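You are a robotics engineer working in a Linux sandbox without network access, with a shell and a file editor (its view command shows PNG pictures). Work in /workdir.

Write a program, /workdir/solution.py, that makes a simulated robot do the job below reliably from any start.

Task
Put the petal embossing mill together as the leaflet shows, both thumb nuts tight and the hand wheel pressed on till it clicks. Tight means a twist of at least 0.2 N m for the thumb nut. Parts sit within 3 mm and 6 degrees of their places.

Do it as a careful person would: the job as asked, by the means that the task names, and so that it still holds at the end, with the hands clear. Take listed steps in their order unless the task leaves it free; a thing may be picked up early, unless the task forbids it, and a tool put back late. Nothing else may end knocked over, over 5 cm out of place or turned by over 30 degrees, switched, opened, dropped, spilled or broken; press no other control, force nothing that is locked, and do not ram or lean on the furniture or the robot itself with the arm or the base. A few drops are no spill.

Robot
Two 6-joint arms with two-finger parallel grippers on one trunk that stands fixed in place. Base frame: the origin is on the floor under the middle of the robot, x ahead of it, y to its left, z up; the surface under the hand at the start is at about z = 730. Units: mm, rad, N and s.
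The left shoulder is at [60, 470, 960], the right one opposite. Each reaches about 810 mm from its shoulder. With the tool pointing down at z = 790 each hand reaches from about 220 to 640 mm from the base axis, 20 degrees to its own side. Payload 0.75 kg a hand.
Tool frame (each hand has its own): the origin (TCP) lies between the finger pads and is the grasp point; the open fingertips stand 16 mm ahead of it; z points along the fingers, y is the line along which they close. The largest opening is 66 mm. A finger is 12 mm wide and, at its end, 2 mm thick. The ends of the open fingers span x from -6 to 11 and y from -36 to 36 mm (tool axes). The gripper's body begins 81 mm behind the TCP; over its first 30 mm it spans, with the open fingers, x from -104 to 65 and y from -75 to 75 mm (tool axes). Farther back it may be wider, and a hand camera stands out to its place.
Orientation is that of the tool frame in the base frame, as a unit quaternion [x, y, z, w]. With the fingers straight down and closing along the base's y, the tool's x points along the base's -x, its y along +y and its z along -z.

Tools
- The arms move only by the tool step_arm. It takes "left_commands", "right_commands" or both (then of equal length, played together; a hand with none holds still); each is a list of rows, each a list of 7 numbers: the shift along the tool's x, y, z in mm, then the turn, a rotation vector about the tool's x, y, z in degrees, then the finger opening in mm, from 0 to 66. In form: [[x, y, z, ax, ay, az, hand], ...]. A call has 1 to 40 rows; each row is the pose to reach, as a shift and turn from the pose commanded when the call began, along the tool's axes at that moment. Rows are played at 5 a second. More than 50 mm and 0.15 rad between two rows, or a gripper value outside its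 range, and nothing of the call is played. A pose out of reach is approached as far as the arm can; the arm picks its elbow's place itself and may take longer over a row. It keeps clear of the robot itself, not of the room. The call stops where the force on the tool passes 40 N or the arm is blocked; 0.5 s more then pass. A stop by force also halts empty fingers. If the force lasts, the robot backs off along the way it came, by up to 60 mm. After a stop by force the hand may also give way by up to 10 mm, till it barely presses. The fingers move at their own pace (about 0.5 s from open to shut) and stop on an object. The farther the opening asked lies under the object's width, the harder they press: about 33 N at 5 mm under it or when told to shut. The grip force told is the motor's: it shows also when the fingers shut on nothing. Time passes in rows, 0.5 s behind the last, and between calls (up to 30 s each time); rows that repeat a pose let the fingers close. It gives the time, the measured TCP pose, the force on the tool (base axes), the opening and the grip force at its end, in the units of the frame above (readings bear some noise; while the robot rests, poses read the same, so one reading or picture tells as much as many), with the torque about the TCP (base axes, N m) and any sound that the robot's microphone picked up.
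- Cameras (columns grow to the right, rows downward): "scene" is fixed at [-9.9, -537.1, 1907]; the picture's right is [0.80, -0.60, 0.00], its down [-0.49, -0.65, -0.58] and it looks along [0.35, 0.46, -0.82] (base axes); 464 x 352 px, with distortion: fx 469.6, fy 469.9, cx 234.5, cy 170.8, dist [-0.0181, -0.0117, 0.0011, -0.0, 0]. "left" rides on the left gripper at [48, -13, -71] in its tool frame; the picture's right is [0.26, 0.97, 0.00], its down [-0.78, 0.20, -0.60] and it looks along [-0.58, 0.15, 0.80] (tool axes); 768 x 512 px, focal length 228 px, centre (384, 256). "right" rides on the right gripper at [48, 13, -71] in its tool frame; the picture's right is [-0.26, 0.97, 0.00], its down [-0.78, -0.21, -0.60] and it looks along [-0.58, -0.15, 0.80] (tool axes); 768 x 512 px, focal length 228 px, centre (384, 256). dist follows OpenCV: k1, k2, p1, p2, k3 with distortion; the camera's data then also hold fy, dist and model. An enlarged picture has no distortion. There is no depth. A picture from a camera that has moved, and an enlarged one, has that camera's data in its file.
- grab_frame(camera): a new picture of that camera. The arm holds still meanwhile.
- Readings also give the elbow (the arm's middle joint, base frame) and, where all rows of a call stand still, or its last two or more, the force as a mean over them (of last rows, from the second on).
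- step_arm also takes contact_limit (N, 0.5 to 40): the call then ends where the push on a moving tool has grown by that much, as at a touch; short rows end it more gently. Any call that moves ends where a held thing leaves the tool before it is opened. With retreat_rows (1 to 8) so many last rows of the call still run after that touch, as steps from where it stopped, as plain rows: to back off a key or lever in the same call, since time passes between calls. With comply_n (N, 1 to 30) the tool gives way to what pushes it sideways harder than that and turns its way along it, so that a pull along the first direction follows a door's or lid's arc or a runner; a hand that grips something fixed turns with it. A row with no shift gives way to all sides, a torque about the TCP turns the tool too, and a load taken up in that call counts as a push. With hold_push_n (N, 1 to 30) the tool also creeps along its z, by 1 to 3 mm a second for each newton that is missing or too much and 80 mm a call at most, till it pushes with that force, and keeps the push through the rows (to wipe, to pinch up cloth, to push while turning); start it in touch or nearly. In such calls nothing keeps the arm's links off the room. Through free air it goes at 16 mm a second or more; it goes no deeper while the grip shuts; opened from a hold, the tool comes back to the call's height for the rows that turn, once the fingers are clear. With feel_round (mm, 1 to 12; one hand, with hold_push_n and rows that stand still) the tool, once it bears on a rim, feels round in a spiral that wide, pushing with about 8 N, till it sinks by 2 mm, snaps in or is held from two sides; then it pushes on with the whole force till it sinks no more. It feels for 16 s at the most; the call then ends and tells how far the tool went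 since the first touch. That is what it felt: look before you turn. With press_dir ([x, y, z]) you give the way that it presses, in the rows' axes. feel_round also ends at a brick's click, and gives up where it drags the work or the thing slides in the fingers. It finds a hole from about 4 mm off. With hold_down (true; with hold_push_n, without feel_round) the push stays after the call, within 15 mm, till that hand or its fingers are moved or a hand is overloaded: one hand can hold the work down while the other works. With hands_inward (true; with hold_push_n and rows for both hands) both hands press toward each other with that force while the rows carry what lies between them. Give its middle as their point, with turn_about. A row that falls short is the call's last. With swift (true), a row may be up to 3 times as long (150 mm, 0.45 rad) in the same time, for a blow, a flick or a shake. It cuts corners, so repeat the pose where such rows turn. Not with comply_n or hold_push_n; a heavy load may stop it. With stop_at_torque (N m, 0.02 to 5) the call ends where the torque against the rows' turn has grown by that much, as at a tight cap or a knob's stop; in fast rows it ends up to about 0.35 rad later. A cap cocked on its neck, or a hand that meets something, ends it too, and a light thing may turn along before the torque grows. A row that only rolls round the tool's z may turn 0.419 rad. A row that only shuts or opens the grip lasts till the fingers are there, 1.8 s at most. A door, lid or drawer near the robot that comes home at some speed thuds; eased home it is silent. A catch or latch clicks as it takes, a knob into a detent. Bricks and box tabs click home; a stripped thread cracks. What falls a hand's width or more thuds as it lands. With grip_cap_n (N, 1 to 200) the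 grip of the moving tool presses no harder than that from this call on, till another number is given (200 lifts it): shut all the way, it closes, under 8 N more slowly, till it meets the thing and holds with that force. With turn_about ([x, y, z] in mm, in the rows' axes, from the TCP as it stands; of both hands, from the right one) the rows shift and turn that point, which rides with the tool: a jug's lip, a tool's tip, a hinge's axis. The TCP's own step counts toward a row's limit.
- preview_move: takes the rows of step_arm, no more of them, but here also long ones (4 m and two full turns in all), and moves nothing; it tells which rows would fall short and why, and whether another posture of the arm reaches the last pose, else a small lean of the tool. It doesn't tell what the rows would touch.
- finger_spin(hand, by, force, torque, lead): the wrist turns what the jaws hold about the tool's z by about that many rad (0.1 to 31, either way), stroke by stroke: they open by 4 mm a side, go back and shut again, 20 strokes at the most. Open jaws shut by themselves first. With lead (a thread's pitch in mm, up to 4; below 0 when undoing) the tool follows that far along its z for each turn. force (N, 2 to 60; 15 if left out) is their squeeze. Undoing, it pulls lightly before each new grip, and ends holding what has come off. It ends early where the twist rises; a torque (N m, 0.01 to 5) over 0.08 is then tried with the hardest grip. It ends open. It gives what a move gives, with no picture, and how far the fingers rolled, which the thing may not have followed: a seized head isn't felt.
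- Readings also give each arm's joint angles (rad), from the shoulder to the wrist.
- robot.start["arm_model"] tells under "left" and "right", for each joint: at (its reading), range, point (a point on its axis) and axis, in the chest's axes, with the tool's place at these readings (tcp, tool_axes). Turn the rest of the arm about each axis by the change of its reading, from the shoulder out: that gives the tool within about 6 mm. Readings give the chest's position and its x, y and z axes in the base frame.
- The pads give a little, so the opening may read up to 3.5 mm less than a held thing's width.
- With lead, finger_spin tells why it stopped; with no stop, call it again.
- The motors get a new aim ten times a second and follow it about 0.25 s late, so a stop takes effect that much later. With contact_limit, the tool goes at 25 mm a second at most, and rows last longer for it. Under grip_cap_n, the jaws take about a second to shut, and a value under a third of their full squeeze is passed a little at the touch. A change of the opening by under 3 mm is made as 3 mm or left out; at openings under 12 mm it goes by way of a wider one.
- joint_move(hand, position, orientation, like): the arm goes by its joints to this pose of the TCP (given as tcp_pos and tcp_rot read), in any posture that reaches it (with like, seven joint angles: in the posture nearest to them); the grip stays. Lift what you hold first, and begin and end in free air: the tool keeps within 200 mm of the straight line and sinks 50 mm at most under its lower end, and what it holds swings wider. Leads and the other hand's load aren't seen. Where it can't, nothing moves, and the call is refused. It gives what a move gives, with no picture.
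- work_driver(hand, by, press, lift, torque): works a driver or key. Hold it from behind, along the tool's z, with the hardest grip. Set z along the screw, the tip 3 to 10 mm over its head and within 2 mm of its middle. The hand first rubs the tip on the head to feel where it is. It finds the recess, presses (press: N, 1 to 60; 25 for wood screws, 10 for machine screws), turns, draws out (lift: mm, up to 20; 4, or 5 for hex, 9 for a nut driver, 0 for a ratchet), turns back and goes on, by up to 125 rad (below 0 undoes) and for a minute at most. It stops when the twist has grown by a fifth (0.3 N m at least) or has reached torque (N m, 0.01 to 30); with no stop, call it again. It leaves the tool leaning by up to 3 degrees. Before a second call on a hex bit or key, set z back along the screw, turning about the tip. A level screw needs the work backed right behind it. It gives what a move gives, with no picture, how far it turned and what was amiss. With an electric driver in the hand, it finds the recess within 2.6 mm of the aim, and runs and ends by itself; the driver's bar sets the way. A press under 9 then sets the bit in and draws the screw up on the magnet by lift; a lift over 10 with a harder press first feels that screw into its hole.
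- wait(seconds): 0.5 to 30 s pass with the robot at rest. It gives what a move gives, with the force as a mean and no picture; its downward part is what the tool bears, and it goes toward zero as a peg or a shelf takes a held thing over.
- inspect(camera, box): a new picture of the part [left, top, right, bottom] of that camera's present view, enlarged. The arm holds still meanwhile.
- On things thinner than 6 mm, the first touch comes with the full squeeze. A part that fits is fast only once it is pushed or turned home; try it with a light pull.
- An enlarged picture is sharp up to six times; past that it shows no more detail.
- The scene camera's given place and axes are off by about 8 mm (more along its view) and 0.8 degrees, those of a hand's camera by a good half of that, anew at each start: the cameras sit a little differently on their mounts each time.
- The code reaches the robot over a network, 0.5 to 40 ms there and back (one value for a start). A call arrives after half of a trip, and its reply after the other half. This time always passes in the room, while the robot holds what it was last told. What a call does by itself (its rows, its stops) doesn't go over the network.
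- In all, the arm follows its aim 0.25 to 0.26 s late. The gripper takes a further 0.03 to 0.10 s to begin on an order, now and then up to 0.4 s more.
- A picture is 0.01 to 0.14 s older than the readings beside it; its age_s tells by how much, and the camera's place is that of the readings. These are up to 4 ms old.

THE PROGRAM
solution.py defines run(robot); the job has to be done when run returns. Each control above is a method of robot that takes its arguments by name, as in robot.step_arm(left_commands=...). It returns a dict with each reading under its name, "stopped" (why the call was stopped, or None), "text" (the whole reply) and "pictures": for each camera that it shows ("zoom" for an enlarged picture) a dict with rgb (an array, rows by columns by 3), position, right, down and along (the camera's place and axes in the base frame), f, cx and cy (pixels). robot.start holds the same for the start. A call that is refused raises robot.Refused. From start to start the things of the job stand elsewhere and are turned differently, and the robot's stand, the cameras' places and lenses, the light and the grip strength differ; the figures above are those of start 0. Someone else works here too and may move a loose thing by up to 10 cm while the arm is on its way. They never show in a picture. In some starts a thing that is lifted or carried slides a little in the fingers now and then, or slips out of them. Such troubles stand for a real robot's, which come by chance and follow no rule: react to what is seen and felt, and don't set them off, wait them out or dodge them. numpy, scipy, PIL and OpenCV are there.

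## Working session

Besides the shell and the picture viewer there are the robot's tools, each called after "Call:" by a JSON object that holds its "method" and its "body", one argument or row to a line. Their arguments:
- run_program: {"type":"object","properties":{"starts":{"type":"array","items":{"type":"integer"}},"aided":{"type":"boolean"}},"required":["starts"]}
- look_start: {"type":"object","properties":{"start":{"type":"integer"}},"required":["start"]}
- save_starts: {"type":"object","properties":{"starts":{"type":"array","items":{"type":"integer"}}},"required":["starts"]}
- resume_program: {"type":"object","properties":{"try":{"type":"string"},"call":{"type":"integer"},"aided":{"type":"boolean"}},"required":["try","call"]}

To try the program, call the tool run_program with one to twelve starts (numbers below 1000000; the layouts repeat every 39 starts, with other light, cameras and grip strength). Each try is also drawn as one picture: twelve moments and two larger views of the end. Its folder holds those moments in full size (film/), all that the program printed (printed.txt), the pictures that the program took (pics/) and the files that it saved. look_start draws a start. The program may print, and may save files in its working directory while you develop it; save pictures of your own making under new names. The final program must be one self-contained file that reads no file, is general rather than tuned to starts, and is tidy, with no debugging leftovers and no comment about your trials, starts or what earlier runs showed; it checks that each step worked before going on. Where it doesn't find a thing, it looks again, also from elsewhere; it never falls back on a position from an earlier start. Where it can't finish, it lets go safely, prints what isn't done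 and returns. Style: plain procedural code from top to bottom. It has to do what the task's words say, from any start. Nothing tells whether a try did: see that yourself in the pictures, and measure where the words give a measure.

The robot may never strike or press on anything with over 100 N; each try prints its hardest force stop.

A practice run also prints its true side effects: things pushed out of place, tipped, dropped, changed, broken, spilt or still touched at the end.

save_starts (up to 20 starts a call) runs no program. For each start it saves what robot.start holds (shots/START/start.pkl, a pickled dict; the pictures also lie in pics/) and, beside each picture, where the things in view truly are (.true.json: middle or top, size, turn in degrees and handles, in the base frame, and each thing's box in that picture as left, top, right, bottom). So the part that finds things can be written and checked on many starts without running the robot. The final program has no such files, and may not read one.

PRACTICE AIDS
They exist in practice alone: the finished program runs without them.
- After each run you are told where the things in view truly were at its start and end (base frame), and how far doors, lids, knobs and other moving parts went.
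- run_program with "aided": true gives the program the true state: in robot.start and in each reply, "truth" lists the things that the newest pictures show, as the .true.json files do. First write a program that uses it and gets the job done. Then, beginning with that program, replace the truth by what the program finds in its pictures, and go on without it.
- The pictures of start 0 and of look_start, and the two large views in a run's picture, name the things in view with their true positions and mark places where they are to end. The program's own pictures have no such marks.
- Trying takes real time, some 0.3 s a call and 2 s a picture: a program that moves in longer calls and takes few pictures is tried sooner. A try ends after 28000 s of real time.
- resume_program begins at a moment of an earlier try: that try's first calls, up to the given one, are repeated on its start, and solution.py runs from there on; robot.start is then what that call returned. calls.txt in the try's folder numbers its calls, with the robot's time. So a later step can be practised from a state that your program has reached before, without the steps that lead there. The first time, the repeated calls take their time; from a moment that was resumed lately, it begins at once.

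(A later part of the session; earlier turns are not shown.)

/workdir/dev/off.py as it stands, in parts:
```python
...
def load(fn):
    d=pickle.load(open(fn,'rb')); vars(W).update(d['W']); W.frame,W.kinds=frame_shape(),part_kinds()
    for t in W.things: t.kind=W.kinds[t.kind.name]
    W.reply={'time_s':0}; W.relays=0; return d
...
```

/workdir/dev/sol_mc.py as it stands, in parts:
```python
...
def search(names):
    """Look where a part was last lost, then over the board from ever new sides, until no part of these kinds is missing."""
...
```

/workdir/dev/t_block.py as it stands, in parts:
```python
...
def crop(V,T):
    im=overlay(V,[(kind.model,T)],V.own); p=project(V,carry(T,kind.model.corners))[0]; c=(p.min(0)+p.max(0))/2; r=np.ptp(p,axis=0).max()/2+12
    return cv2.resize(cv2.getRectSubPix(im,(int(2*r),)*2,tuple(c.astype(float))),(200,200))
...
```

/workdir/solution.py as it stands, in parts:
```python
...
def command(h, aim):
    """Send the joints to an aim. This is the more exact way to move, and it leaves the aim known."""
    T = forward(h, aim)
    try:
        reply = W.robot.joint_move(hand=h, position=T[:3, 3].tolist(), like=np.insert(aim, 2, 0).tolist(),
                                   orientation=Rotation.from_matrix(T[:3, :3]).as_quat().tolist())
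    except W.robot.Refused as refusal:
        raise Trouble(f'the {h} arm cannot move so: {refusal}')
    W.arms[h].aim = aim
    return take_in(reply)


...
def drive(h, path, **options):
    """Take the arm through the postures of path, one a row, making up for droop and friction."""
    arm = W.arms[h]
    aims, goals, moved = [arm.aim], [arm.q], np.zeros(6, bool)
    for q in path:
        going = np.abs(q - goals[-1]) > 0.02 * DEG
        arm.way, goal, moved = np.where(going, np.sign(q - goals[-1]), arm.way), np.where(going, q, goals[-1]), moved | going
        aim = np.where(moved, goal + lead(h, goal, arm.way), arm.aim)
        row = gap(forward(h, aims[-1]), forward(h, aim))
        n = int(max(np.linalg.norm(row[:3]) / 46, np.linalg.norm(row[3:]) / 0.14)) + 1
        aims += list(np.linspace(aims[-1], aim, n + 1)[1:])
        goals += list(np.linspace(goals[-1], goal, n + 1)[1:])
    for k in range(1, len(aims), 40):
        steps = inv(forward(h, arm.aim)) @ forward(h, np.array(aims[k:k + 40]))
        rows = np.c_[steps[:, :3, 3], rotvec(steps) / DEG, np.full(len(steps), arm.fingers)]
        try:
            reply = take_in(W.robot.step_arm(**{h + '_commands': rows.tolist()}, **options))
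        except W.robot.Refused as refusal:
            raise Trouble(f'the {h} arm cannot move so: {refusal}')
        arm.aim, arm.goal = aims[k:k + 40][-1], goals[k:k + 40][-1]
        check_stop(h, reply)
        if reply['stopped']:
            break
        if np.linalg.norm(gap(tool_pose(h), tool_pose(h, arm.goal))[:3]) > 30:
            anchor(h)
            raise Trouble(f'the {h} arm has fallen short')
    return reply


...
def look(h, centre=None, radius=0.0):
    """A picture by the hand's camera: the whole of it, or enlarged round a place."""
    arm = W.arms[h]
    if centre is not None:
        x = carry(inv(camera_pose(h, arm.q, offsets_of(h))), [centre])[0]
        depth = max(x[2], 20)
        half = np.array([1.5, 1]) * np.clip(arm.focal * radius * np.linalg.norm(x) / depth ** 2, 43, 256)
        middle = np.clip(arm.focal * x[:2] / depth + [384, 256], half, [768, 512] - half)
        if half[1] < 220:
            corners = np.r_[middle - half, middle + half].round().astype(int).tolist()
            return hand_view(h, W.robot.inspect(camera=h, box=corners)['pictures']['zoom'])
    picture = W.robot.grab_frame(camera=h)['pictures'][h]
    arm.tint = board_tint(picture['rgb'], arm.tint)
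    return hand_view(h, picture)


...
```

```bash
cd /workdir; cp solution.py dev/sol_046.py; python3 - <<'EOF'
from PIL import Image, ImageDraw
import glob,os,json
ims=[]
for s in (388,357,353,376,365,379):
    fs=sorted(glob.glob(f'runs/046_start{s}/pics/*.png')+glob.glob(f'runs/046_start{s}/pics/*.jpg'))
    whole=[f for f in fs if 'zoom' not in f]
    print(s,len(fs),[os.path.basename(f) for f in fs[-3:]])
    im=Image.open(whole[-1]).convert('RGB').resize((640,427)); ImageDraw.Draw(im).text((4,4),f'{s} {os.path.basename(whole[-1])}',fill='yellow'); ims.append(im)
M=Image.new('RGB',(1920,854))
for k,im in enumerate(ims): M.paste(im,(640*(k%3),427*(k//3)))
M.save('/tmp/ends.jpg',quality=88)
EOF
tail -n +700 runs/046_start367/calls.txt | tr '\n' ';' | sed 's/step_arm/S/g; s/joint_move/J/g; s/inspect/I/g; s/grab_frame/G/g; s/ s / /g' | cut -c1-3500; ls runs/046_start367/pics | grep -v json | tail -70 | tr '\n' ' '
```

```text
388 284 ['984_right.png', '994_zoom.png', '995_right.png']
357 214 ['789_right.png', '792_zoom.png', '793_right.png']
353 223 ['814_right.png', '817_zoom.png', '818_right.png']
376 238 ['886_left.png', '889_zoom.png', '890_left.png']
365 275 ['986_zoom.png', '988_zoom.png', '999_zoom.png']
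379 289 ['988_zoom.png', '994_zoom.png', '999_zoom.png']
700 1176.5 S;701 1176.5 I;702 1177.3 J;703 1178.1 J;704 1179.2 S;705 1180.2 S;706 1181.0 J;707 1182.1 S;708 1183.0 S;709 1183.0 I;710 1184.2 S;711 1187.5 S;712 1188.2 J;713 1189.5 S;714 1191.8 S;715 1191.8 I;716 1192.7 J;717 1193.4 J;718 1194.5 S;719 1196.7 S;720 1197.8 S;721 1199.9 S;722 1199.9 I;723 1199.9 G;724 1206.4 S;725 1206.4 I;726 1206.5 G;727 1216.7 S;728 1216.7 I;729 1218.7 S;730 1218.7 I;731 1219.5 J;732 1220.3 J;733 1221.4 S;734 1222.4 S;735 1223.1 J;736 1224.2 S;737 1225.2 S;738 1225.2 I;739 1226.3 S;740 1232.2 S;741 1233.0 J;742 1234.1 S;743 1236.2 S;744 1242.8 S;745 1242.8 I;746 1244.8 S;747 1244.9 I;748 1245.7 J;749 1246.5 J;750 1247.6 S;751 1250.2 S;752 1250.9 J;753 1252.0 S;754 1254.1 S;755 1254.2 I;756 1254.9 J;757 1255.7 J;758 1256.8 S;759 1259.4 S;760 1260.2 J;761 1261.3 S;762 1263.4 S;763 1263.4 I;764 1264.2 J;765 1265.0 J;766 1266.1 S;767 1268.2 S;768 1270.2 S;769 1272.3 S;770 1272.3 I;771 1272.3 G;772 1279.8 S;773 1279.8 I;774 1279.8 G;775 1291.3 S;776 1291.3 I;777 1293.2 S;778 1293.3 I;779 1294.1 J;780 1294.9 J;781 1296.0 S;782 1298.7 S;783 1299.4 J;784 1300.3 S;785 1302.4 S;786 1302.4 I;787 1303.2 J;788 1304.0 J;789 1305.1 S;790 1306.2 S;791 1306.9 J;792 1308.0 S;793 1308.9 S;794 1308.9 I;795 1310.1 S;796 1312.3 S;797 1313.8 S;798 1316.0 S;799 1316.0 I;800 1316.0 G;801 1323.6 S;802 1323.6 I;803 1323.6 G;804 1335.3 S;805 1335.3 I;806 1337.1 S;807 1337.1 I;808 1337.9 J;809 1338.7 J;810 1339.8 S;811 1342.4 S;812 1343.2 J;813 1344.3 S;814 1346.4 S;815 1346.4 I;816 1347.2 J;817 1348.0 J;818 1349.1 S;819 1351.7 S;820 1352.5 J;821 1353.6 S;822 1355.7 S;823 1355.7 I;824 1356.5 J;825 1357.3 J;826 1358.4 S;827 1360.5 S;828 1362.0 S;829 1364.2 S;830 1364.2 I;831 1364.2 G;832 1371.6 S;833 1371.6 I;834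 1371.7 G;835 1383.1 S;836 1383.1 I;837 1385.1 S;838 1385.1 I;839 1385.9 J;840 1386.7 J;841 1387.8 S;842 1390.5 S;843 1391.2 J;844 1392.3 S;845 1394.5 S;846 1394.5 I;847 1395.2 J;848 1396.0 J;849 1397.1 S;850 1399.8 S;851 1400.5 J;852 1402.0 S;853 1404.1 S;854 1404.1 I;855 1404.9 J;856 1405.7 J;857 1406.8 S;858 1408.9 S;859 1410.9 S;860 1413.0 S;861 1413.0 I;862 1413.0 G;863 1420.5 S;864 1420.5 I;865 1420.5 G;866 1432.0 S;867 1432.0 I;868 1434.0 S;869 1434.0 I;870 1434.8 J;871 1435.6 J;872 1436.7 S;873 1439.4 S;874 1440.1 J;875 1441.2 S;876 1443.4 S;877 1443.4 I;878 1444.2 J;879 1444.9 J;880 1446.0 S;881 1448.8 S;882 1449.5 J;883 1450.6 S;884 1452.7 S;885 1452.7 I;886 1453.5 J;887 1454.3 J;888 1455.4 S;889 1457.5 S;890 1459.1 S;891 1461.2 S;892 1461.2 I;893 1461.2 G;894 1468.8 S;895 1468.8 I;896 1468.9 G;897 1480.2 S;898 1480.2 I;899 1482.2 S;900 1482.2 I;901 1483.1 J;902 1483.9 J;903 1485.0 S;904 1486.0 S;905 1486.7 J;906 1487.8 S;907 1488.7 S;908 1488.7 I;909 1489.5 J;910 1490.3 J;911 1491.4 S;912 1494.2 S;913 1494.9 J;914 1496.0 S;915 1498.3 S;916 1498.3 I;917 1499.1 J;918 1499.9 J;919 1501.0 S;920 1503.2 S;921 1504.3 S;922 1506.4 S;923 1506.4 I;924 1506.4 G;925 1513.9 S;926 1513.9 I;927 1513.9 G;928 1521.5 S;929 1522.7 S;
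711_left.png 714_zoom.png 715_left.png 717_zoom.png 719_zoom.png 727_zoom.png 735_zoom.png 740_zoom.png 741_left.png 743_zoom.png 744_left.png 746_zoom.png 748_zoom.png 757_zoom.png 763_zoom.png 770_zoom.png 771_left.png 773_zoom.png 774_left.png 776_zoom.png 778_zoom.png 786_zoom.png 794_zoom.png 796_zoom.png 804_zoom.png 812_zoom.png 819_zoom.png 820_left.png 822_zoom.png 823_left.png 825_zoom.png 827_zoom.png 835_zoom.png 844_zoom.png 849_zoom.png 850_left.png 852_zoom.png 853_left.png 855_zoom.png 857_zoom.png 865_zoom.png 873_zoom.png 880_zoom.png 881_left.png 883_zoom.png 884_left.png 887_zoom.png 889_zoom.png 897_zoom.png 905_zoom.png 912_zoom.png 913_left.png 915_zoom.png 916_left.png 918_zoom.png 920_zoom.png 928_zoom.png 936_zoom.png 944_zoom.png 945_left.png 947_zoom.png 948_left.png 950_zoom.png 952_zoom.png 960_zoom.png 968_zoom.png 975_zoom.png 976_left.png 978_zoom.png 979_left.png 
```

View /workdir/runs/046_start367/film.png

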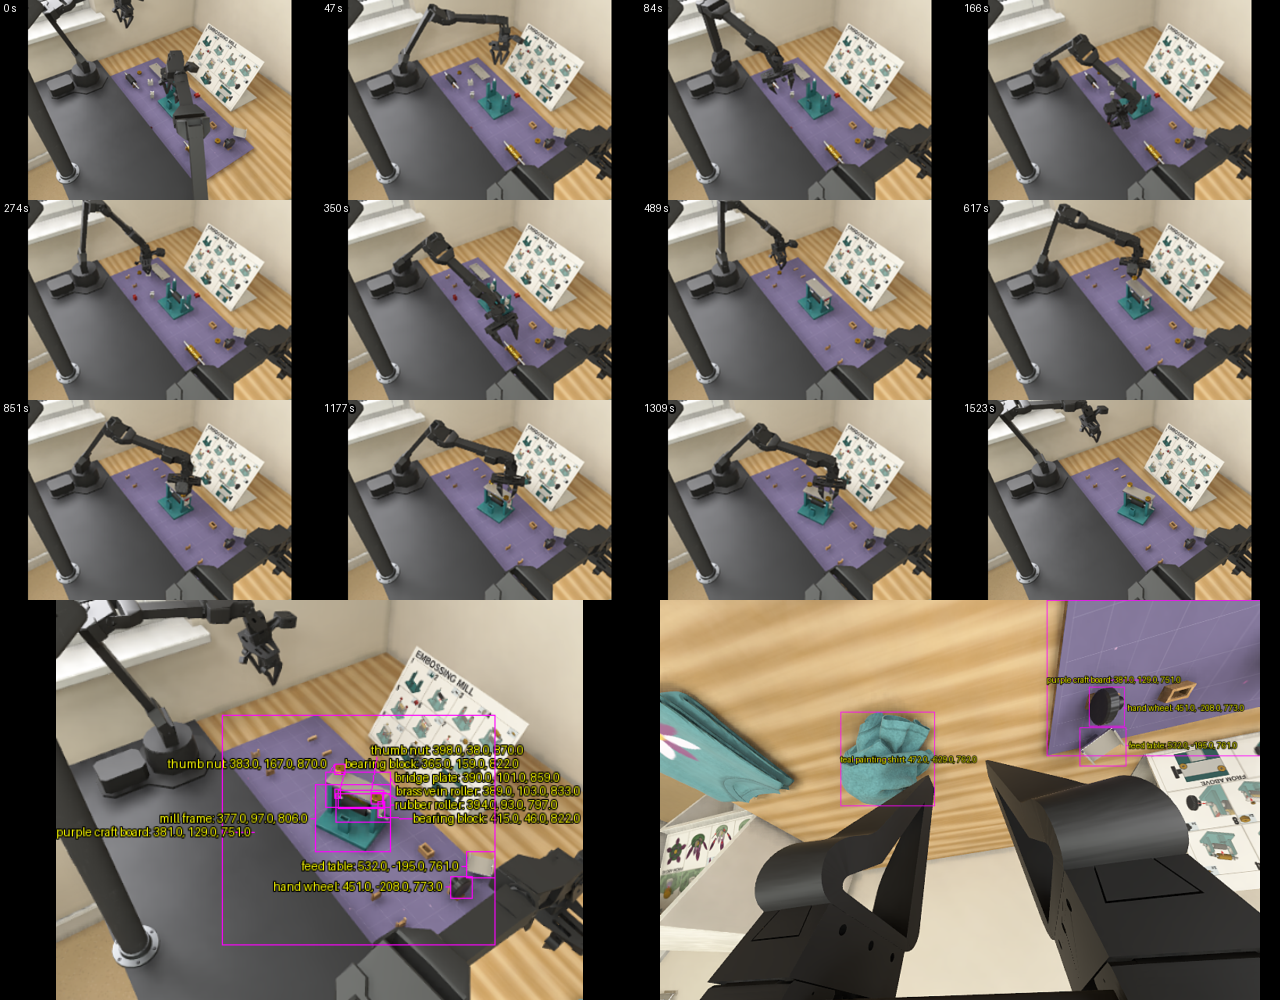

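```bash
cd /workdir; sed -n '560,700p' runs/046_start367/calls.txt | tr '\n' ';' | sed 's/step_arm/S/g; s/joint_move/J/g; s/inspect/I/g; s/grab_frame/G/g; s/ s / /g'; echo; python3 - <<'EOF'
from PIL import Image, ImageDraw
import glob,os,json
import numpy as np
fs=sorted(glob.glob('runs/046_start367/pics/*.png'),key=lambda f:int(os.path.basename(f).split('_')[0]))
fs=[f for f in fs if 590<=int(os.path.basename(f).split('_')[0])<=775]
print([os.path.basename(f)[:5] for f in fs])
M=Image.new('RGB',(1920,1280))
for k,f in enumerate(fs[:48]):
    j=json.load(open(f[:-4]+'.json'))
    im=Image.open(f).convert('RGB').resize((320,213) ).resize((240,160)).resize((240,160)); im=Image.open(f).convert('RGB').resize((240,160)); ImageDraw.Draw(im).text((4,4),os.path.basename(f)[:5],fill='yellow'); M.paste(im,(240*(k%8),160*(k//8)))
M.crop((0,0,1920,960)).save('/tmp/m.jpg',quality=88); print(j.keys())
EOF
```

```text
560 895.1 S;561 901.6 S;562 902.7 S;563 909.5 S;564 909.5 I;565 910.2 J;566 911.0 J;567 912.1 S;568 918.7 S;569 919.6 S;570 926.3 S;571 926.3 I;572 927.1 J;573 927.9 J;574 929.0 S;575 935.5 S;576 936.6 S;577 943.4 S;578 943.4 I;579 944.2 J;580 945.0 J;581 946.1 S;582 952.6 S;583 953.7 S;584 960.4 S;585 960.4 I;586 961.2 J;587 962.0 J;588 963.1 S;589 969.7 S;590 970.8 S;591 977.5 S;592 977.5 I;593 978.3 J;594 979.1 J;595 980.2 S;596 986.9 S;597 988.0 S;598 994.7 S;599 994.7 I;600 995.5 J;601 996.3 J;602 997.4 S;603 1003.9 S;604 1005.9 S;605 1012.6 S;606 1012.6 I;607 1013.4 J;608 1014.2 J;609 1015.3 S;610 1017.9 S;611 1018.6 J;612 1019.7 S;613 1022.0 S;614 1022.0 I;615 1023.2 S;616 1029.7 S;617 1030.4 J;618 1031.5 S;619 1033.6 S;620 1041.5 S;621 1041.5 I;622 1043.6 S;623 1043.6 I;624 1044.4 J;625 1045.2 J;626 1046.3 S;627 1051.5 S;628 1052.2 J;629 1053.4 S;630 1057.3 S;631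 1057.3 I;632 1058.1 J;633 1058.9 J;634 1060.0 S;635 1069.5 S;636 1070.2 J;637 1071.3 S;638 1073.5 S;639 1083.9 S;640 1085.0 S;641 1085.0 I;642 1087.0 S;643 1087.0 I;644 1087.9 J;645 1088.7 J;646 1089.8 S;647 1092.7 S;648 1093.4 J;649 1094.5 S;650 1096.8 S;651 1096.8 I;652 1097.6 J;653 1098.4 J;654 1099.5 S;655 1100.5 S;656 1101.2 J;657 1102.3 S;658 1103.3 S;659 1103.3 I;660 1104.4 S;661 1106.6 S;662 1108.1 S;663 1110.2 S;664 1110.2 I;665 1110.2 G;666 1117.7 S;667 1117.7 I;668 1117.7 G;669 1129.4 S;670 1129.4 I;671 1131.4 S;672 1131.4 I;673 1132.2 J;674 1133.0 J;675 1134.1 S;676 1137.4 S;677 1138.2 J;678 1139.3 S;679 1141.7 S;680 1141.7 I;681 1142.5 J;682 1143.3 J;683 1144.4 S;684 1145.4 S;685 1146.1 J;686 1147.2 S;687 1148.1 S;688 1148.1 I;689 1149.3 S;690 1151.4 S;691 1152.9 S;692 1155.1 S;693 1155.1 I;694 1155.1 G;695 1162.8 S;696 1162.8 I;697 1162.9 G;698 1174.5 S;699 1174.5 I;700 1176.5 S;
['592_z', '599_z', '607_z', '614_z', '621_z', '629_z', '636_z', '643_z', '651_z', '659_z', '666_z', '668_z', '677_z', '687_z', '689_z', '697_z', '705_z', '710_z', '711_l', '714_z', '715_l', '717_z', '719_z', '727_z', '735_z', '740_z', '741_l', '743_z', '744_l', '746_z', '748_z', '757_z', '763_z', '770_z', '771_l', '773_z', '774_l']
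dict_keys(['position', 'right', 'down', 'along', 'f', 'cx', 'cy', 'age_s'])
```

View /tmp/ends.jpg

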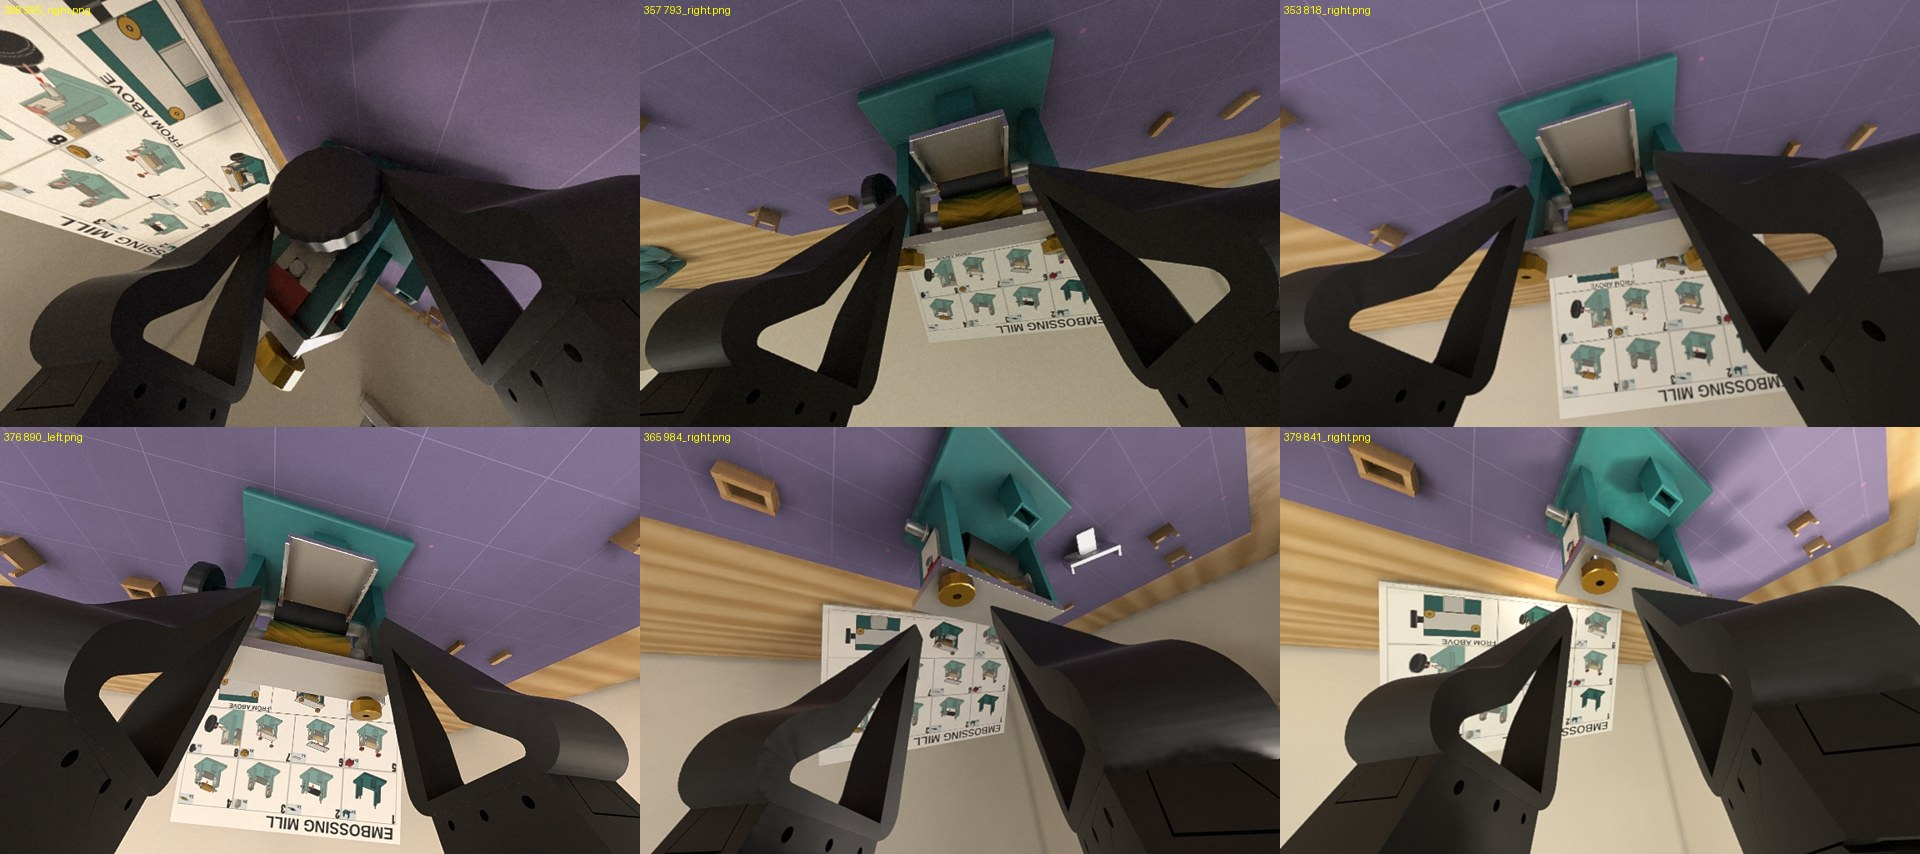

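View /tmp/m.jpg

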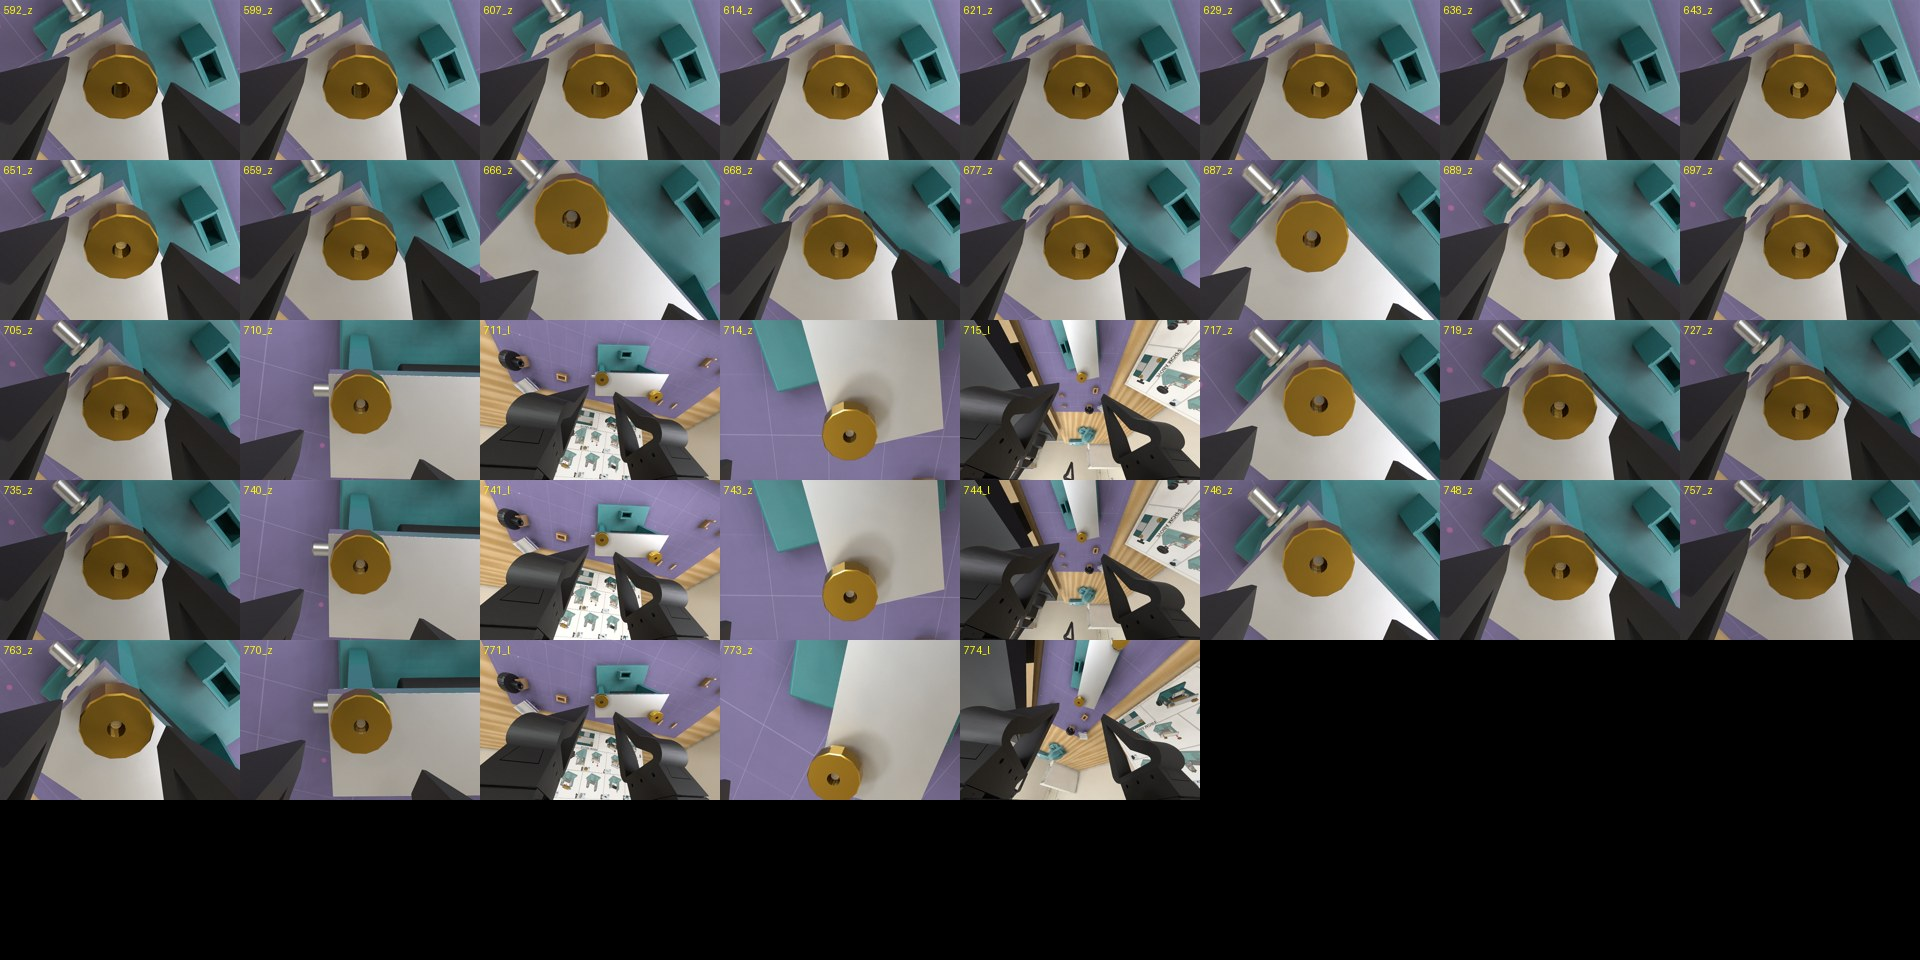

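```bash
cd /workdir; grep -h "stroke " runs/044_start*/log.txt | awk '{print}' | grep -v "None grip" | cut -c1-260 | head -12; echo; for s in 300 237 270 272 234 257 264 271 235 245 247; do echo "$s $(grep -h '^\[.*strokes' runs/044_start$s/log.txt | sed 's/.*strokes//; s/ q .*//' | tr '\n' ';')"; done
```

```text
[ 839.2  1576]   stroke -6.38 miss [ 2.66  3.22 -1.71] [  0.36  -0.63 -68.62] F [-13.0, 13.5, -3.6] M [-0.22, -0.07, -0.07] twist 0.09 24.30 stopped in row 3 (left hand): the torque grew by the amount asked; the commanded pose is now the measured one grip 29.9
[ 864.5  1635]   stroke -13.11 miss [ 4.15  1.75 -1.38] [  0.31  -0.42 -61.89] F [-10.2, 10.7, -4.6] M [-0.15, -0.18, -0.09] twist -0.01 25.00 stopped in row 3 (left hand): the torque grew by the amount asked; the commanded pose is now the measured one grip 30
[ 900.5  1715]   stroke -13.46 miss [ 2.44  1.75 -1.52] [  0.7   -0.4  -61.54] F [-10.3, 10.3, -3.8] M [-0.11, -0.15, -0.01] twist 0.04 25.00 stopped in row 4 (left hand): the torque grew by the amount asked; the commanded pose is now the measured one grip 30.
[ 906.7  1728]   stroke -11.57 miss [ 2.04  1.28 -1.69] [  0.53  -0.68 -63.43] F [-11.8, 11.3, -4.0] M [-0.2, -0.17, 0.0] twist 0.12 24.60 stopped in row 3 (left hand): the torque grew by the amount asked; the commanded pose is now the measured one grip 30.60
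[1255.8  2474]   stroke -27.78 miss [-1.01  1.63 -1.6 ] [  0.32   0.24 -47.22] F [-9.7, -6.7, -4.7] M [0.19, -0.43, -0.37] twist -0.24 24.20 stopped in row 6 (right hand): the torque grew by the amount asked; the commanded pose is now the measured one grip 30.
[1263.1  2491]   stroke -32.92 miss [-1.46  0.8  -1.29] [ -0.02   0.21 -42.08] F [-7.9, -5.2, 0.1] M [0.08, -0.43, -0.38] twist -0.21 24.20 stopped in row 8 (right hand): the torque grew by the amount asked; the commanded pose is now the measured one grip 29.7
[ 839.8  1504]   stroke -1.60 miss [-0.69 -0.34 -1.31] [   0.6    -0.38 -103.39] F [-14.8, 11.9, -4.8] M [-0.28, -0.25, -0.01] twist 0.08 25.20 stopped in row 3 (left hand): the torque grew by the amount asked; the commanded pose is now the measured one grip 3
[1168.2  2247]   stroke -12.80 miss [ 2.04  2.2  -1.81] [  1.06  -0.74 -77.2 ] F [-7.7, 11.8, -4.8] M [-0.32, -0.13, -0.2] twist 0.02 24.50 stopped in row 3 (left hand): the torque grew by the amount asked; the commanded pose is now the measured one grip 32.90
[1174.1  2264]   stroke -13.27 miss [ 0.65  1.28 -1.59] [  0.91  -0.73 -76.73] F [-6.5, 13.0, -4.9] M [-0.29, -0.16, -0.16] twist 0.03 24.50 stopped in row 3 (left hand): the torque grew by the amount asked; the commanded pose is now the measured one grip 32.9
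[ 775.7  1366]   stroke -20.13 miss [ 2.42  1.19 -1.29] [  0.73   0.02 -84.87] F [-8.2, 11.0, -6.3] M [-0.31, -0.18, -0.34] twist -0.17 24.30 stopped in row 5 (left hand): the torque grew by the amount asked; the commanded pose is now the measured one grip 27.
[ 782.3  1381]   stroke -23.99 miss [ 1.34  1.2  -1.83] [  0.7   -0.28 -81.01] F [-3.7, 5.7, -3.7] M [-0.27, -0.12, -0.26] twist -0.12 24.30 stopped in row 5 (left hand): the torque grew by the amount asked; the commanded pose is now the measured one grip 26.6
[1084.2  2012]   stroke -43.16 miss [-0.25  0.2  -1.48] [ -0.4    0.31 -46.84] F [-6.8, -5.5, -1.4] M [0.11, -0.38, -0.38] twist -0.26 24.30 stopped in row 8 (right hand): the torque grew by the amount asked; the commanded pose is now the measured one grip 27.

300  left 0.88 angle -180.00 tool z [ 0.  0. -1.] x [-0.71 -0.71 -0.  ]; left 1.72 angle -135.00 tool z [ 0.25  0.07 -0.97] x [-0.93 -0.25 -0.26];
237  left 2.35 angle -105.00 tool z [ 0.48  0.13 -0.87] x [-0.84 -0.22 -0.5 ]; right 2.46 angle -90.00 tool z [-0.    0.5  -0.87] x [ 0.   -0.87 -0.5 ];
270  left 0.90 angle -180.00 tool z [ 0.  0. -1.] x [-0.51 -0.86 -0.  ]; left 1.52 angle -150.00 tool z [ 0.11  0.07 -0.99] x [-0.86 -0.5  -0.13];
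272  left 1.77 angle -120.00 tool z [ 0.22  0.13 -0.97] x [-0.84 -0.48 -0.26]; left 2.65 angle -90.00 tool z [ 0.61  0.01 -0.79] x [-0.79 -0.02 -0.61];
234  left 3.07 angle -75.00 tool z [ 0.61 -0.   -0.79] x [-0.79  0.   -0.61]; right 3.40 angle -75.00 tool z [ 0.17  0.58 -0.79] x [-0.22 -0.76 -0.61];
257  left 3.00 angle -75.00 tool z [ 0.61  0.   -0.79] x [-0.79 -0.   -0.61]; right 3.43 angle -60.00 tool z [ 0.17  0.59 -0.79] x [-0.22 -0.76 -0.61];
264  left 3.13 angle -75.00 tool z [ 0.61 -0.01 -0.79] x [-0.79  0.01 -0.61]; right 3.24 angle -75.00 tool z [ 0.17  0.58 -0.79] x [-0.22 -0.76 -0.61];
271  left 2.22 angle -90.00 tool z [ 0.37  0.1  -0.92] x [-0.89 -0.25 -0.38]; left 2.91 angle -75.00 tool z [ 0.5  -0.01 -0.87] x [-0.87  0.01 -0.5 ];
235  left 1.89 angle -105.00 tool z [ 0.25  0.07 -0.97] x [-0.93 -0.26 -0.26]; left 2.65 angle -90.00 tool z [ 0.61  0.01 -0.79] x [-0.79 -0.02 -0.61];
245  left 1.46 angle -180.00 tool z [ 0.  0. -1.] x [-1. -0. -0.]; left 1.46 angle -180.00 tool z [ 0.  0. -1.] x [-1. -0. -0.]; left 2.23 angle -120.00 tool z [ 0.48  0.14 -0.87] x [-0.83 -0.24 -0.5 ];
247  left 2.28 angle -105.00 tool z [ 0.48  0.13 -0.87] x [-0.84 -0.23 -0.5 ]; left 2.32 angle -105.00 tool z [ 0.48  0.14 -0.87] x [-0.83 -0.25 -0.5 ]; right 2.65 angle -90.00 tool z [-0.02  0.61 -0.79] x [ 0.03 -0.79 -0.61];
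```

```bash
cd /workdir; cat > /tmp/st.py <<'EOF'
import glob,re
import numpy as np
false=0;n=0
for f in sorted(glob.glob('runs/04[134]_start*/log.txt')):
    nuts=[]
    for l in open(f):
        if ' strokes ' in l: nuts.append([float(re.search(r'angle (\S+)',l).group(1)),re.search(r'tool z \[(.*?)\]',l).group(1).split()[2],[]])
        m=re.search(r'  stroke (\S+) .*twist (\S+) (\S+) (.*) grip (\S+)',l)
        if m and nuts: nuts[-1][2].append((float(m.group(1)),float(m.group(2)),m.group(4)!='None',float(m.group(5))))
    for a,z,s in nuts:
        if not s: continue
        c=-np.cumsum([x[0] for x in s]); hard=[x[2] or x[1]>0.28 for x in s]
        k=hard.index(True) if any(hard) else len(s)-1
        early=[(round(c[i]),s[i][2],s[i][1]) for i in range(len(s)) if hard[i] and c[i]<2100]; n+=sum(c<2100); false+=len(early)
        if a<=-120 or early: print(f[5:-8],a,z,'grip',s[-1][3],'free twist %.2f'%max([x[1] for x in s[:k]] or [0]),'|',' '.join(f"{c[i]:.0f}{'S' if s[i][2] else ''}({s[i][1]:.2f})" for i in range(max(k-1,0),len(s)))[:120],'EARLY' if early else '')
print(false,n)
EOF
python3 /tmp/st.py
```

```text
041_start199 -180.0 -1. grip 30.8 free twist 0.15 | 2156(0.12) 2190S(-0.19) 2276S(-0.05) 2319(0.70) 
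041_start199 -180.0 -1. grip 31.0 free twist 0.20 | 2156(0.20) 2177S(-0.25) 2201S(-0.31) 2244(0.45) 
041_start214 -180.0 -1. grip 28.3 free twist 0.09 | 2160(0.09) 2187S(-0.29) 2223S(-0.13) 2266(0.56) 
041_start214 -135.0 -0.97 grip 27.9 free twist 0.09 | 2154(-0.06) 2188S(-0.32) 2227S(-0.38) 2270(0.51) 
041_start229 -180.0 -1. grip 32.8 free twist 0.11 | 2155(0.10) 2207S(-0.33) 2220S(-0.43) 2264(0.26) 
041_start229 -180.0 -1. grip 33.3 free twist 0.06 | 2159(0.06) 2210S(-0.16) 2220S(-0.42) 2265(0.33) 
041_start232 -120.0 -0.87 grip 28.8 free twist 0.06 | 2157(-0.08) 2200S(-0.13) 2250S(0.09) 2295(-0.14) 
043_start236 -180.0 -1. grip 33.1 free twist 0.09 | 2156(0.09) 2202S(-0.27) 2206S(-0.42) 2249(0.38) 
043_start236 -180.0 -1. grip 32.7 free twist 0.21 | 2157(0.21) 2169S(-0.24) 2184S(-0.48) 2227(0.44) 
043_start239 -120.0 -0.97 grip 27.5 free twist 0.05 | 2155(0.05) 2178S(-0.22) 2208S(-0.40) 2251(0.40) 
043_start251 -120.0 -0.97 grip 31.2 free twist 0.13 | 2152(0.13) 2228S(0.04) 2255S(-0.12) 2298(0.28) 
043_start254 -120.0 -0.92 grip 29.6 free twist 0.10 | 2273(0.07) 2275S(0.01) 2276S(-0.01) 2320(0.23) 
043_start255 -180.0 -1. grip 32.9 free twist 0.10 | 2156(0.10) 2183S(-0.18) 2220S(-0.08) 2262(0.59) 
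043_start255 -120.0 -0.97 grip 32.9 free twist 0.08 | 2153(0.05) 2240S(-0.07) 2282S(-0.01) 2325(0.50) 
043_start256 -120.0 -0.97 grip 32.6 free twist 0.14 | 2151(0.07) 2269(0.58) 2295S(0.01) 2339(0.29) 
043_start258 -180.0 -1. grip 33.3 free twist 0.15 | 2157(0.15) 2195S(-0.15) 2237S(-0.24) 2280(0.58) 
043_start258 -180.0 -1. grip 33.2 free twist 0.10 | 2158(0.03) 2208S(-0.18) 2217S(-0.26) 2260(0.18) 
043_start260 -120.0 -0.97 grip 32.8 free twist 0.10 | 2152(0.02) 2196S(-0.31) 2204S(-0.06) 2249(-0.04) 
043_start261 -180.0 -1. grip 32.8 free twist 0.10 | 2157(0.00) 2200S(-0.14) 2203S(-0.28) 2247(0.39) 
043_start265 -180.0 -1. grip 24.5 free twist 0.09 | 2155(0.09) 2214S(-0.26) 2238S(-0.15) 2282(0.23) 
043_start265 -120.0 -0.97 grip 24.9 free twist 0.17 | 2151(0.17) 2187S(-0.19) 2226S(-0.34) 2270(0.39) 
043_start269 -180.0 -1. grip 27.1 free twist 0.10 | 2158(0.05) 2201S(-0.33) 2211S(-0.01) 2254(0.45) 
043_start269 -135.0 -0.97 grip 26.6 free twist 0.17 | 2153(0.17) 2171S(-0.30) 2194S(-0.32) 2237(0.30) 
044_start245 -180.0 -1. grip 31.9 free twist 0.13 | 2156(-0.02) 2201S(-0.26) 
044_start245 -180.0 -1. grip 32.4 free twist 0.00 | 8S(-0.27) 19S(-0.01) 62(0.25) EARLY
044_start245 -120.0 -0.87 grip 31.9 free twist 0.10 | 2157(0.10) 2212S(-0.34) 2227S(-0.25) 2271(0.25) 
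044_start247 -105.0 -0.87 grip 32.9 free twist 0.00 | 2S(0.06) 3S(0.05) 47(0.15) EARLY
044_start270 -180.0 -1. grip 33.0 free twist 0.23 | 2156(0.23) 2173S(-0.32) 2191S(-0.41) 2234(0.53) 
044_start270 -150.0 -0.99 grip 32.6 free twist 0.11 | 2095(0.10) 2222S(-0.28) 2226S(-0.06) 2269(0.50) 
044_start272 -120.0 -0.97 grip 32.9 free twist 0.13 | 2155(0.04) 2215S(-0.15) 2231S(-0.15) 2275(0.20) 
044_start300 -180.0 -1. grip 32.9 free twist 0.11 | 2155(0.01) 2199S(-0.17) 2202S(-0.23) 2246(0.39) 
044_start300 -135.0 -0.97 grip 32.6 free twist 0.10 | 2155(0.10) 2196S(-0.20) 2200S(-0.06) 2244(-0.06) 
4 1294
```

```bash
cd /workdir; for s in 245 247; do n=$(grep -n "TROUBLE" runs/044_start$s/log.txt | cut -d: -f1 | tr '\n' ' '); echo "== $s $n"; grep "TROUBLE" runs/044_start$s/log.txt | cut -c1-150; done; k=$(grep -n "strokes" runs/044_start245/log.txt | sed -n 2p | cut -d: -f1); sed -n "$((k-11)),$((k+26))p" runs/044_start245/log.txt | grep -v show | cut -c1-215; echo; k=$(grep -n "strokes" runs/044_start247/log.txt | sed -n 2p | cut -d: -f1); sed -n "$((k-14)),$((k+6))p" runs/044_start247/log.txt | grep -v show | cut -c1-215
```

```text
== 245 682 925 
[ 778.7  1320] TROUBLE the left arm was stopped: stopped in row 26 (left hand): the held thing left the tool; the commanded pose is now the measured o
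[1151.2  2113] TROUBLE the feed table lies differently now
== 247 694 
[ 856.7  1525] TROUBLE the thumb nut does not come tight
[ 754.6  1273]  nut at [ 18.53  62.24 125.28] so far 12
[ 756.2  1275]    arrive [-0.44  0.16 -0.55] [0.04 0.06 0.12]
[ 757.3  1277]   closed 24.20 [-5.3  4.4  4.8] [-0.34  0.1  -0.08]
[ 760.7  1286] stopped stopped in row 9 (left hand): the torque grew by the amount asked; the commanded pose is now the measured one [ 3.1 -2.   1.5] [ 0.11  0.3  -0.26] [ 0.59  0.8   0.92 -0.15  1.45 -0.26]
[ 761.5  1287]   stroke -45.25 miss [-6.58  2.   -1.42] [  -0.14    0.12 -134.75] F [3.1, -2.0, 1.5] M [0.11, 0.3, -0.26] twist -0.26 24.20 stopped in row 9 (left hand): the torque grew by the amount asked; the comm
[ 764.7  1292]  nut at [ 18.56  62.28 125.17] so far 13
[ 765.9  1294]   closed 24.20 [-6.2  2.4 -8.5] [-0.05 -0.6  -0.14]
[ 774.8  1315] stopped stopped in row 26 (left hand): the held thing left the tool; the commanded pose is now the measured one [13.  -9.3  3.7] [0.13 0.33 0.02] [ 0.57  0.78  0.95 -0.16  1.42 -2.16]
[ 778.7  1320] TROUBLE the left arm was stopped: stopped in row 26 (left hand): the held thing left the tool; the commanded pose is now the measured one
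[ 778.7  1321] strokes left 1.46 angle -180.00 tool z [ 0.  0. -1.] x [-1. -0. -0.] q [ 0.58  0.8   0.9  -0.14  1.46  0.53] [ 0.59  0.79  0.92 -0.14  1.45 -1.04] [ 0.59  0.78  0.95 -0.14  1.44 -2.61]
[ 789.9  1335]  nut at [ 13.93  65.35 124.81] so far 0
[ 791.5  1337]    arrive [0.12 0.5  0.16] [-0.09  0.07  0.05]
[ 792.6  1340]   closed 25.00 [ 2.6 -0.1  8.2] [-0.17  0.28  0.  ]
[ 793.8  1344] stopped stopped in row 4 (left hand): the torque grew by the amount asked; the commanded pose is now the measured one [-13.9   8.9  -3.7] [-0.07 -0.31 -0.27] [ 0.59  0.78  0.97 -0.15  1.42  0.38]
[ 794.5  1347]   stroke -8.18 miss [-6.18 -0.26 -1.19] [  -0.31   -0.15 -171.82] F [-13.9, 8.9, -3.7] M [-0.07, -0.31, -0.27] twist -0.27 24.10 stopped in row 4 (left hand): the torque grew by the amount asked; the 
[ 796.9  1352]  nut at [ 13.85  65.34 125.06] so far 1
[ 798.0  1355]   closed 25.00 [ 1.7 -1.2 -1.9] [ 0.03 -0.19 -0.04]
[ 799.3  1359] stopped stopped in row 4 (left hand): the torque grew by the amount asked; the commanded pose is now the measured one [-4.   2.7  0.2] [-0.01  0.11 -0.01] [ 0.59  0.77  0.98 -0.14  1.42  0.34]
[ 800.0  1361]   stroke -10.35 miss [-3.98 -0.18 -1.18] [  -0.31   -0.09 -169.65] F [-4.0, 2.7, 0.2] M [-0.01, 0.11, -0.01] twist -0.01 24.30 stopped in row 4 (left hand): the torque grew by the amount asked; the co
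[ 802.3  1366]  nut at [ 14.12  65.45 124.86] so far 2
[ 803.5  1369]   closed 25.00 [ 22.  -15.9   0.2] [ 0.45  0.31 -0.06]
[ 805.6  1375]   stroke -43.61 miss [ 1.93 -4.92 -0.99] [-0.7  -0.63 -1.39] F [2.8, -0.7, -0.2] M [0.19, -0.22, 0.25] twist 0.25 24.10 None grip 32.40
[ 808.8  1381]   frame left 0.71 [-0.88  2.32 -0.19] [ 0.37 -0.63  1.14] 2.04
[ 808.8  1381]  frame seen True
[ 808.8  1381]  seat thumb nut 0.93 [-0.71  0.17  1.69] [ 0.15 -0.06  0.  ] True True
[ 810.1  1382] CHECKPOINT 8 time 810.10
[ 810.1  1382] ===== 8 thumb nut
[ 810.1  1383] direct thumb nut ('left', np.float64(0.5292786041286448)) seat [0.16 0.47]
[ 810.1  1383] pick plan left 0.53 rough False width 26.40 tool z [ 0.12 -0.22 -0.97] x [-0.49  0.84 -0.25] q [ 1.1   0.89  1.21 -0.14  0.82 -0.01]

[ 842.0  1499]  nut at [ 18.58  64.4  124.13] so far 23
[ 843.2  1502]   closed 24.60 [-14.   15.5  -0.5] [-0.18 -0.14 -0.03]
[ 845.4  1508]   stroke -43.65 miss [-1.61  0.31 -1.59] [ 0.81 -0.22 -1.35] F [17.6, -15.5, -3.6] M [0.34, 0.02, 0.59] twist 0.42 24.40 None grip 33.10
[ 848.7  1514]   frame left 0.68 [ 3.17  0.13 -1.01] [0.91 0.43 1.33] 6.98
[ 848.7  1514]  frame seen True
[ 848.7  1514]  seat thumb nut 0.88 [-2.14  2.42  0.44] [-0.09  0.18  0.  ] True True
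[ 856.7  1525]   frame left 0.74 [-0.89  1.01 -2.84] [-0.23  0.18  0.4 ] 1.05
[ 856.7  1525]  frame seen True
[ 856.7  1525]  seat thumb nut 0.72 [-1.5   1.49  2.72] [-0.33 -1.69 -0.  ] True True
[ 856.7  1525] TROUBLE the thumb nut does not come tight
[ 856.7  1526] strokes left 2.32 angle -105.00 tool z [ 0.48  0.14 -0.87] x [-0.83 -0.25 -0.5 ] q [ 0.82  0.79  1.   -0.5   1.15  1.28] [ 0.68  0.6   1.34 -0.02  0.67  0.07] [ 0.52  0.76  1.05  0.52  1.09 -1.2 ]
[ 865.6  1537]  nut at [ 17.17  63.52 124.23] so far 0
[ 867.3  1539]    arrive [ 0.51 -0.52  0.5 ] [-0.26  0.1  -0.14]
[ 868.4  1541]   closed 24.40 [-15.6  15.5   0.1] [ 0.01 -0.28  0.02]
[ 869.4  1544] stopped stopped in row 3 (left hand): the torque grew by the amount asked; the commanded pose is now the measured one [-11.1  12.7  -4.2] [-0.01  0.02  0.06] [ 0.82  0.76  1.08 -0.5   1.07  1.27]
```

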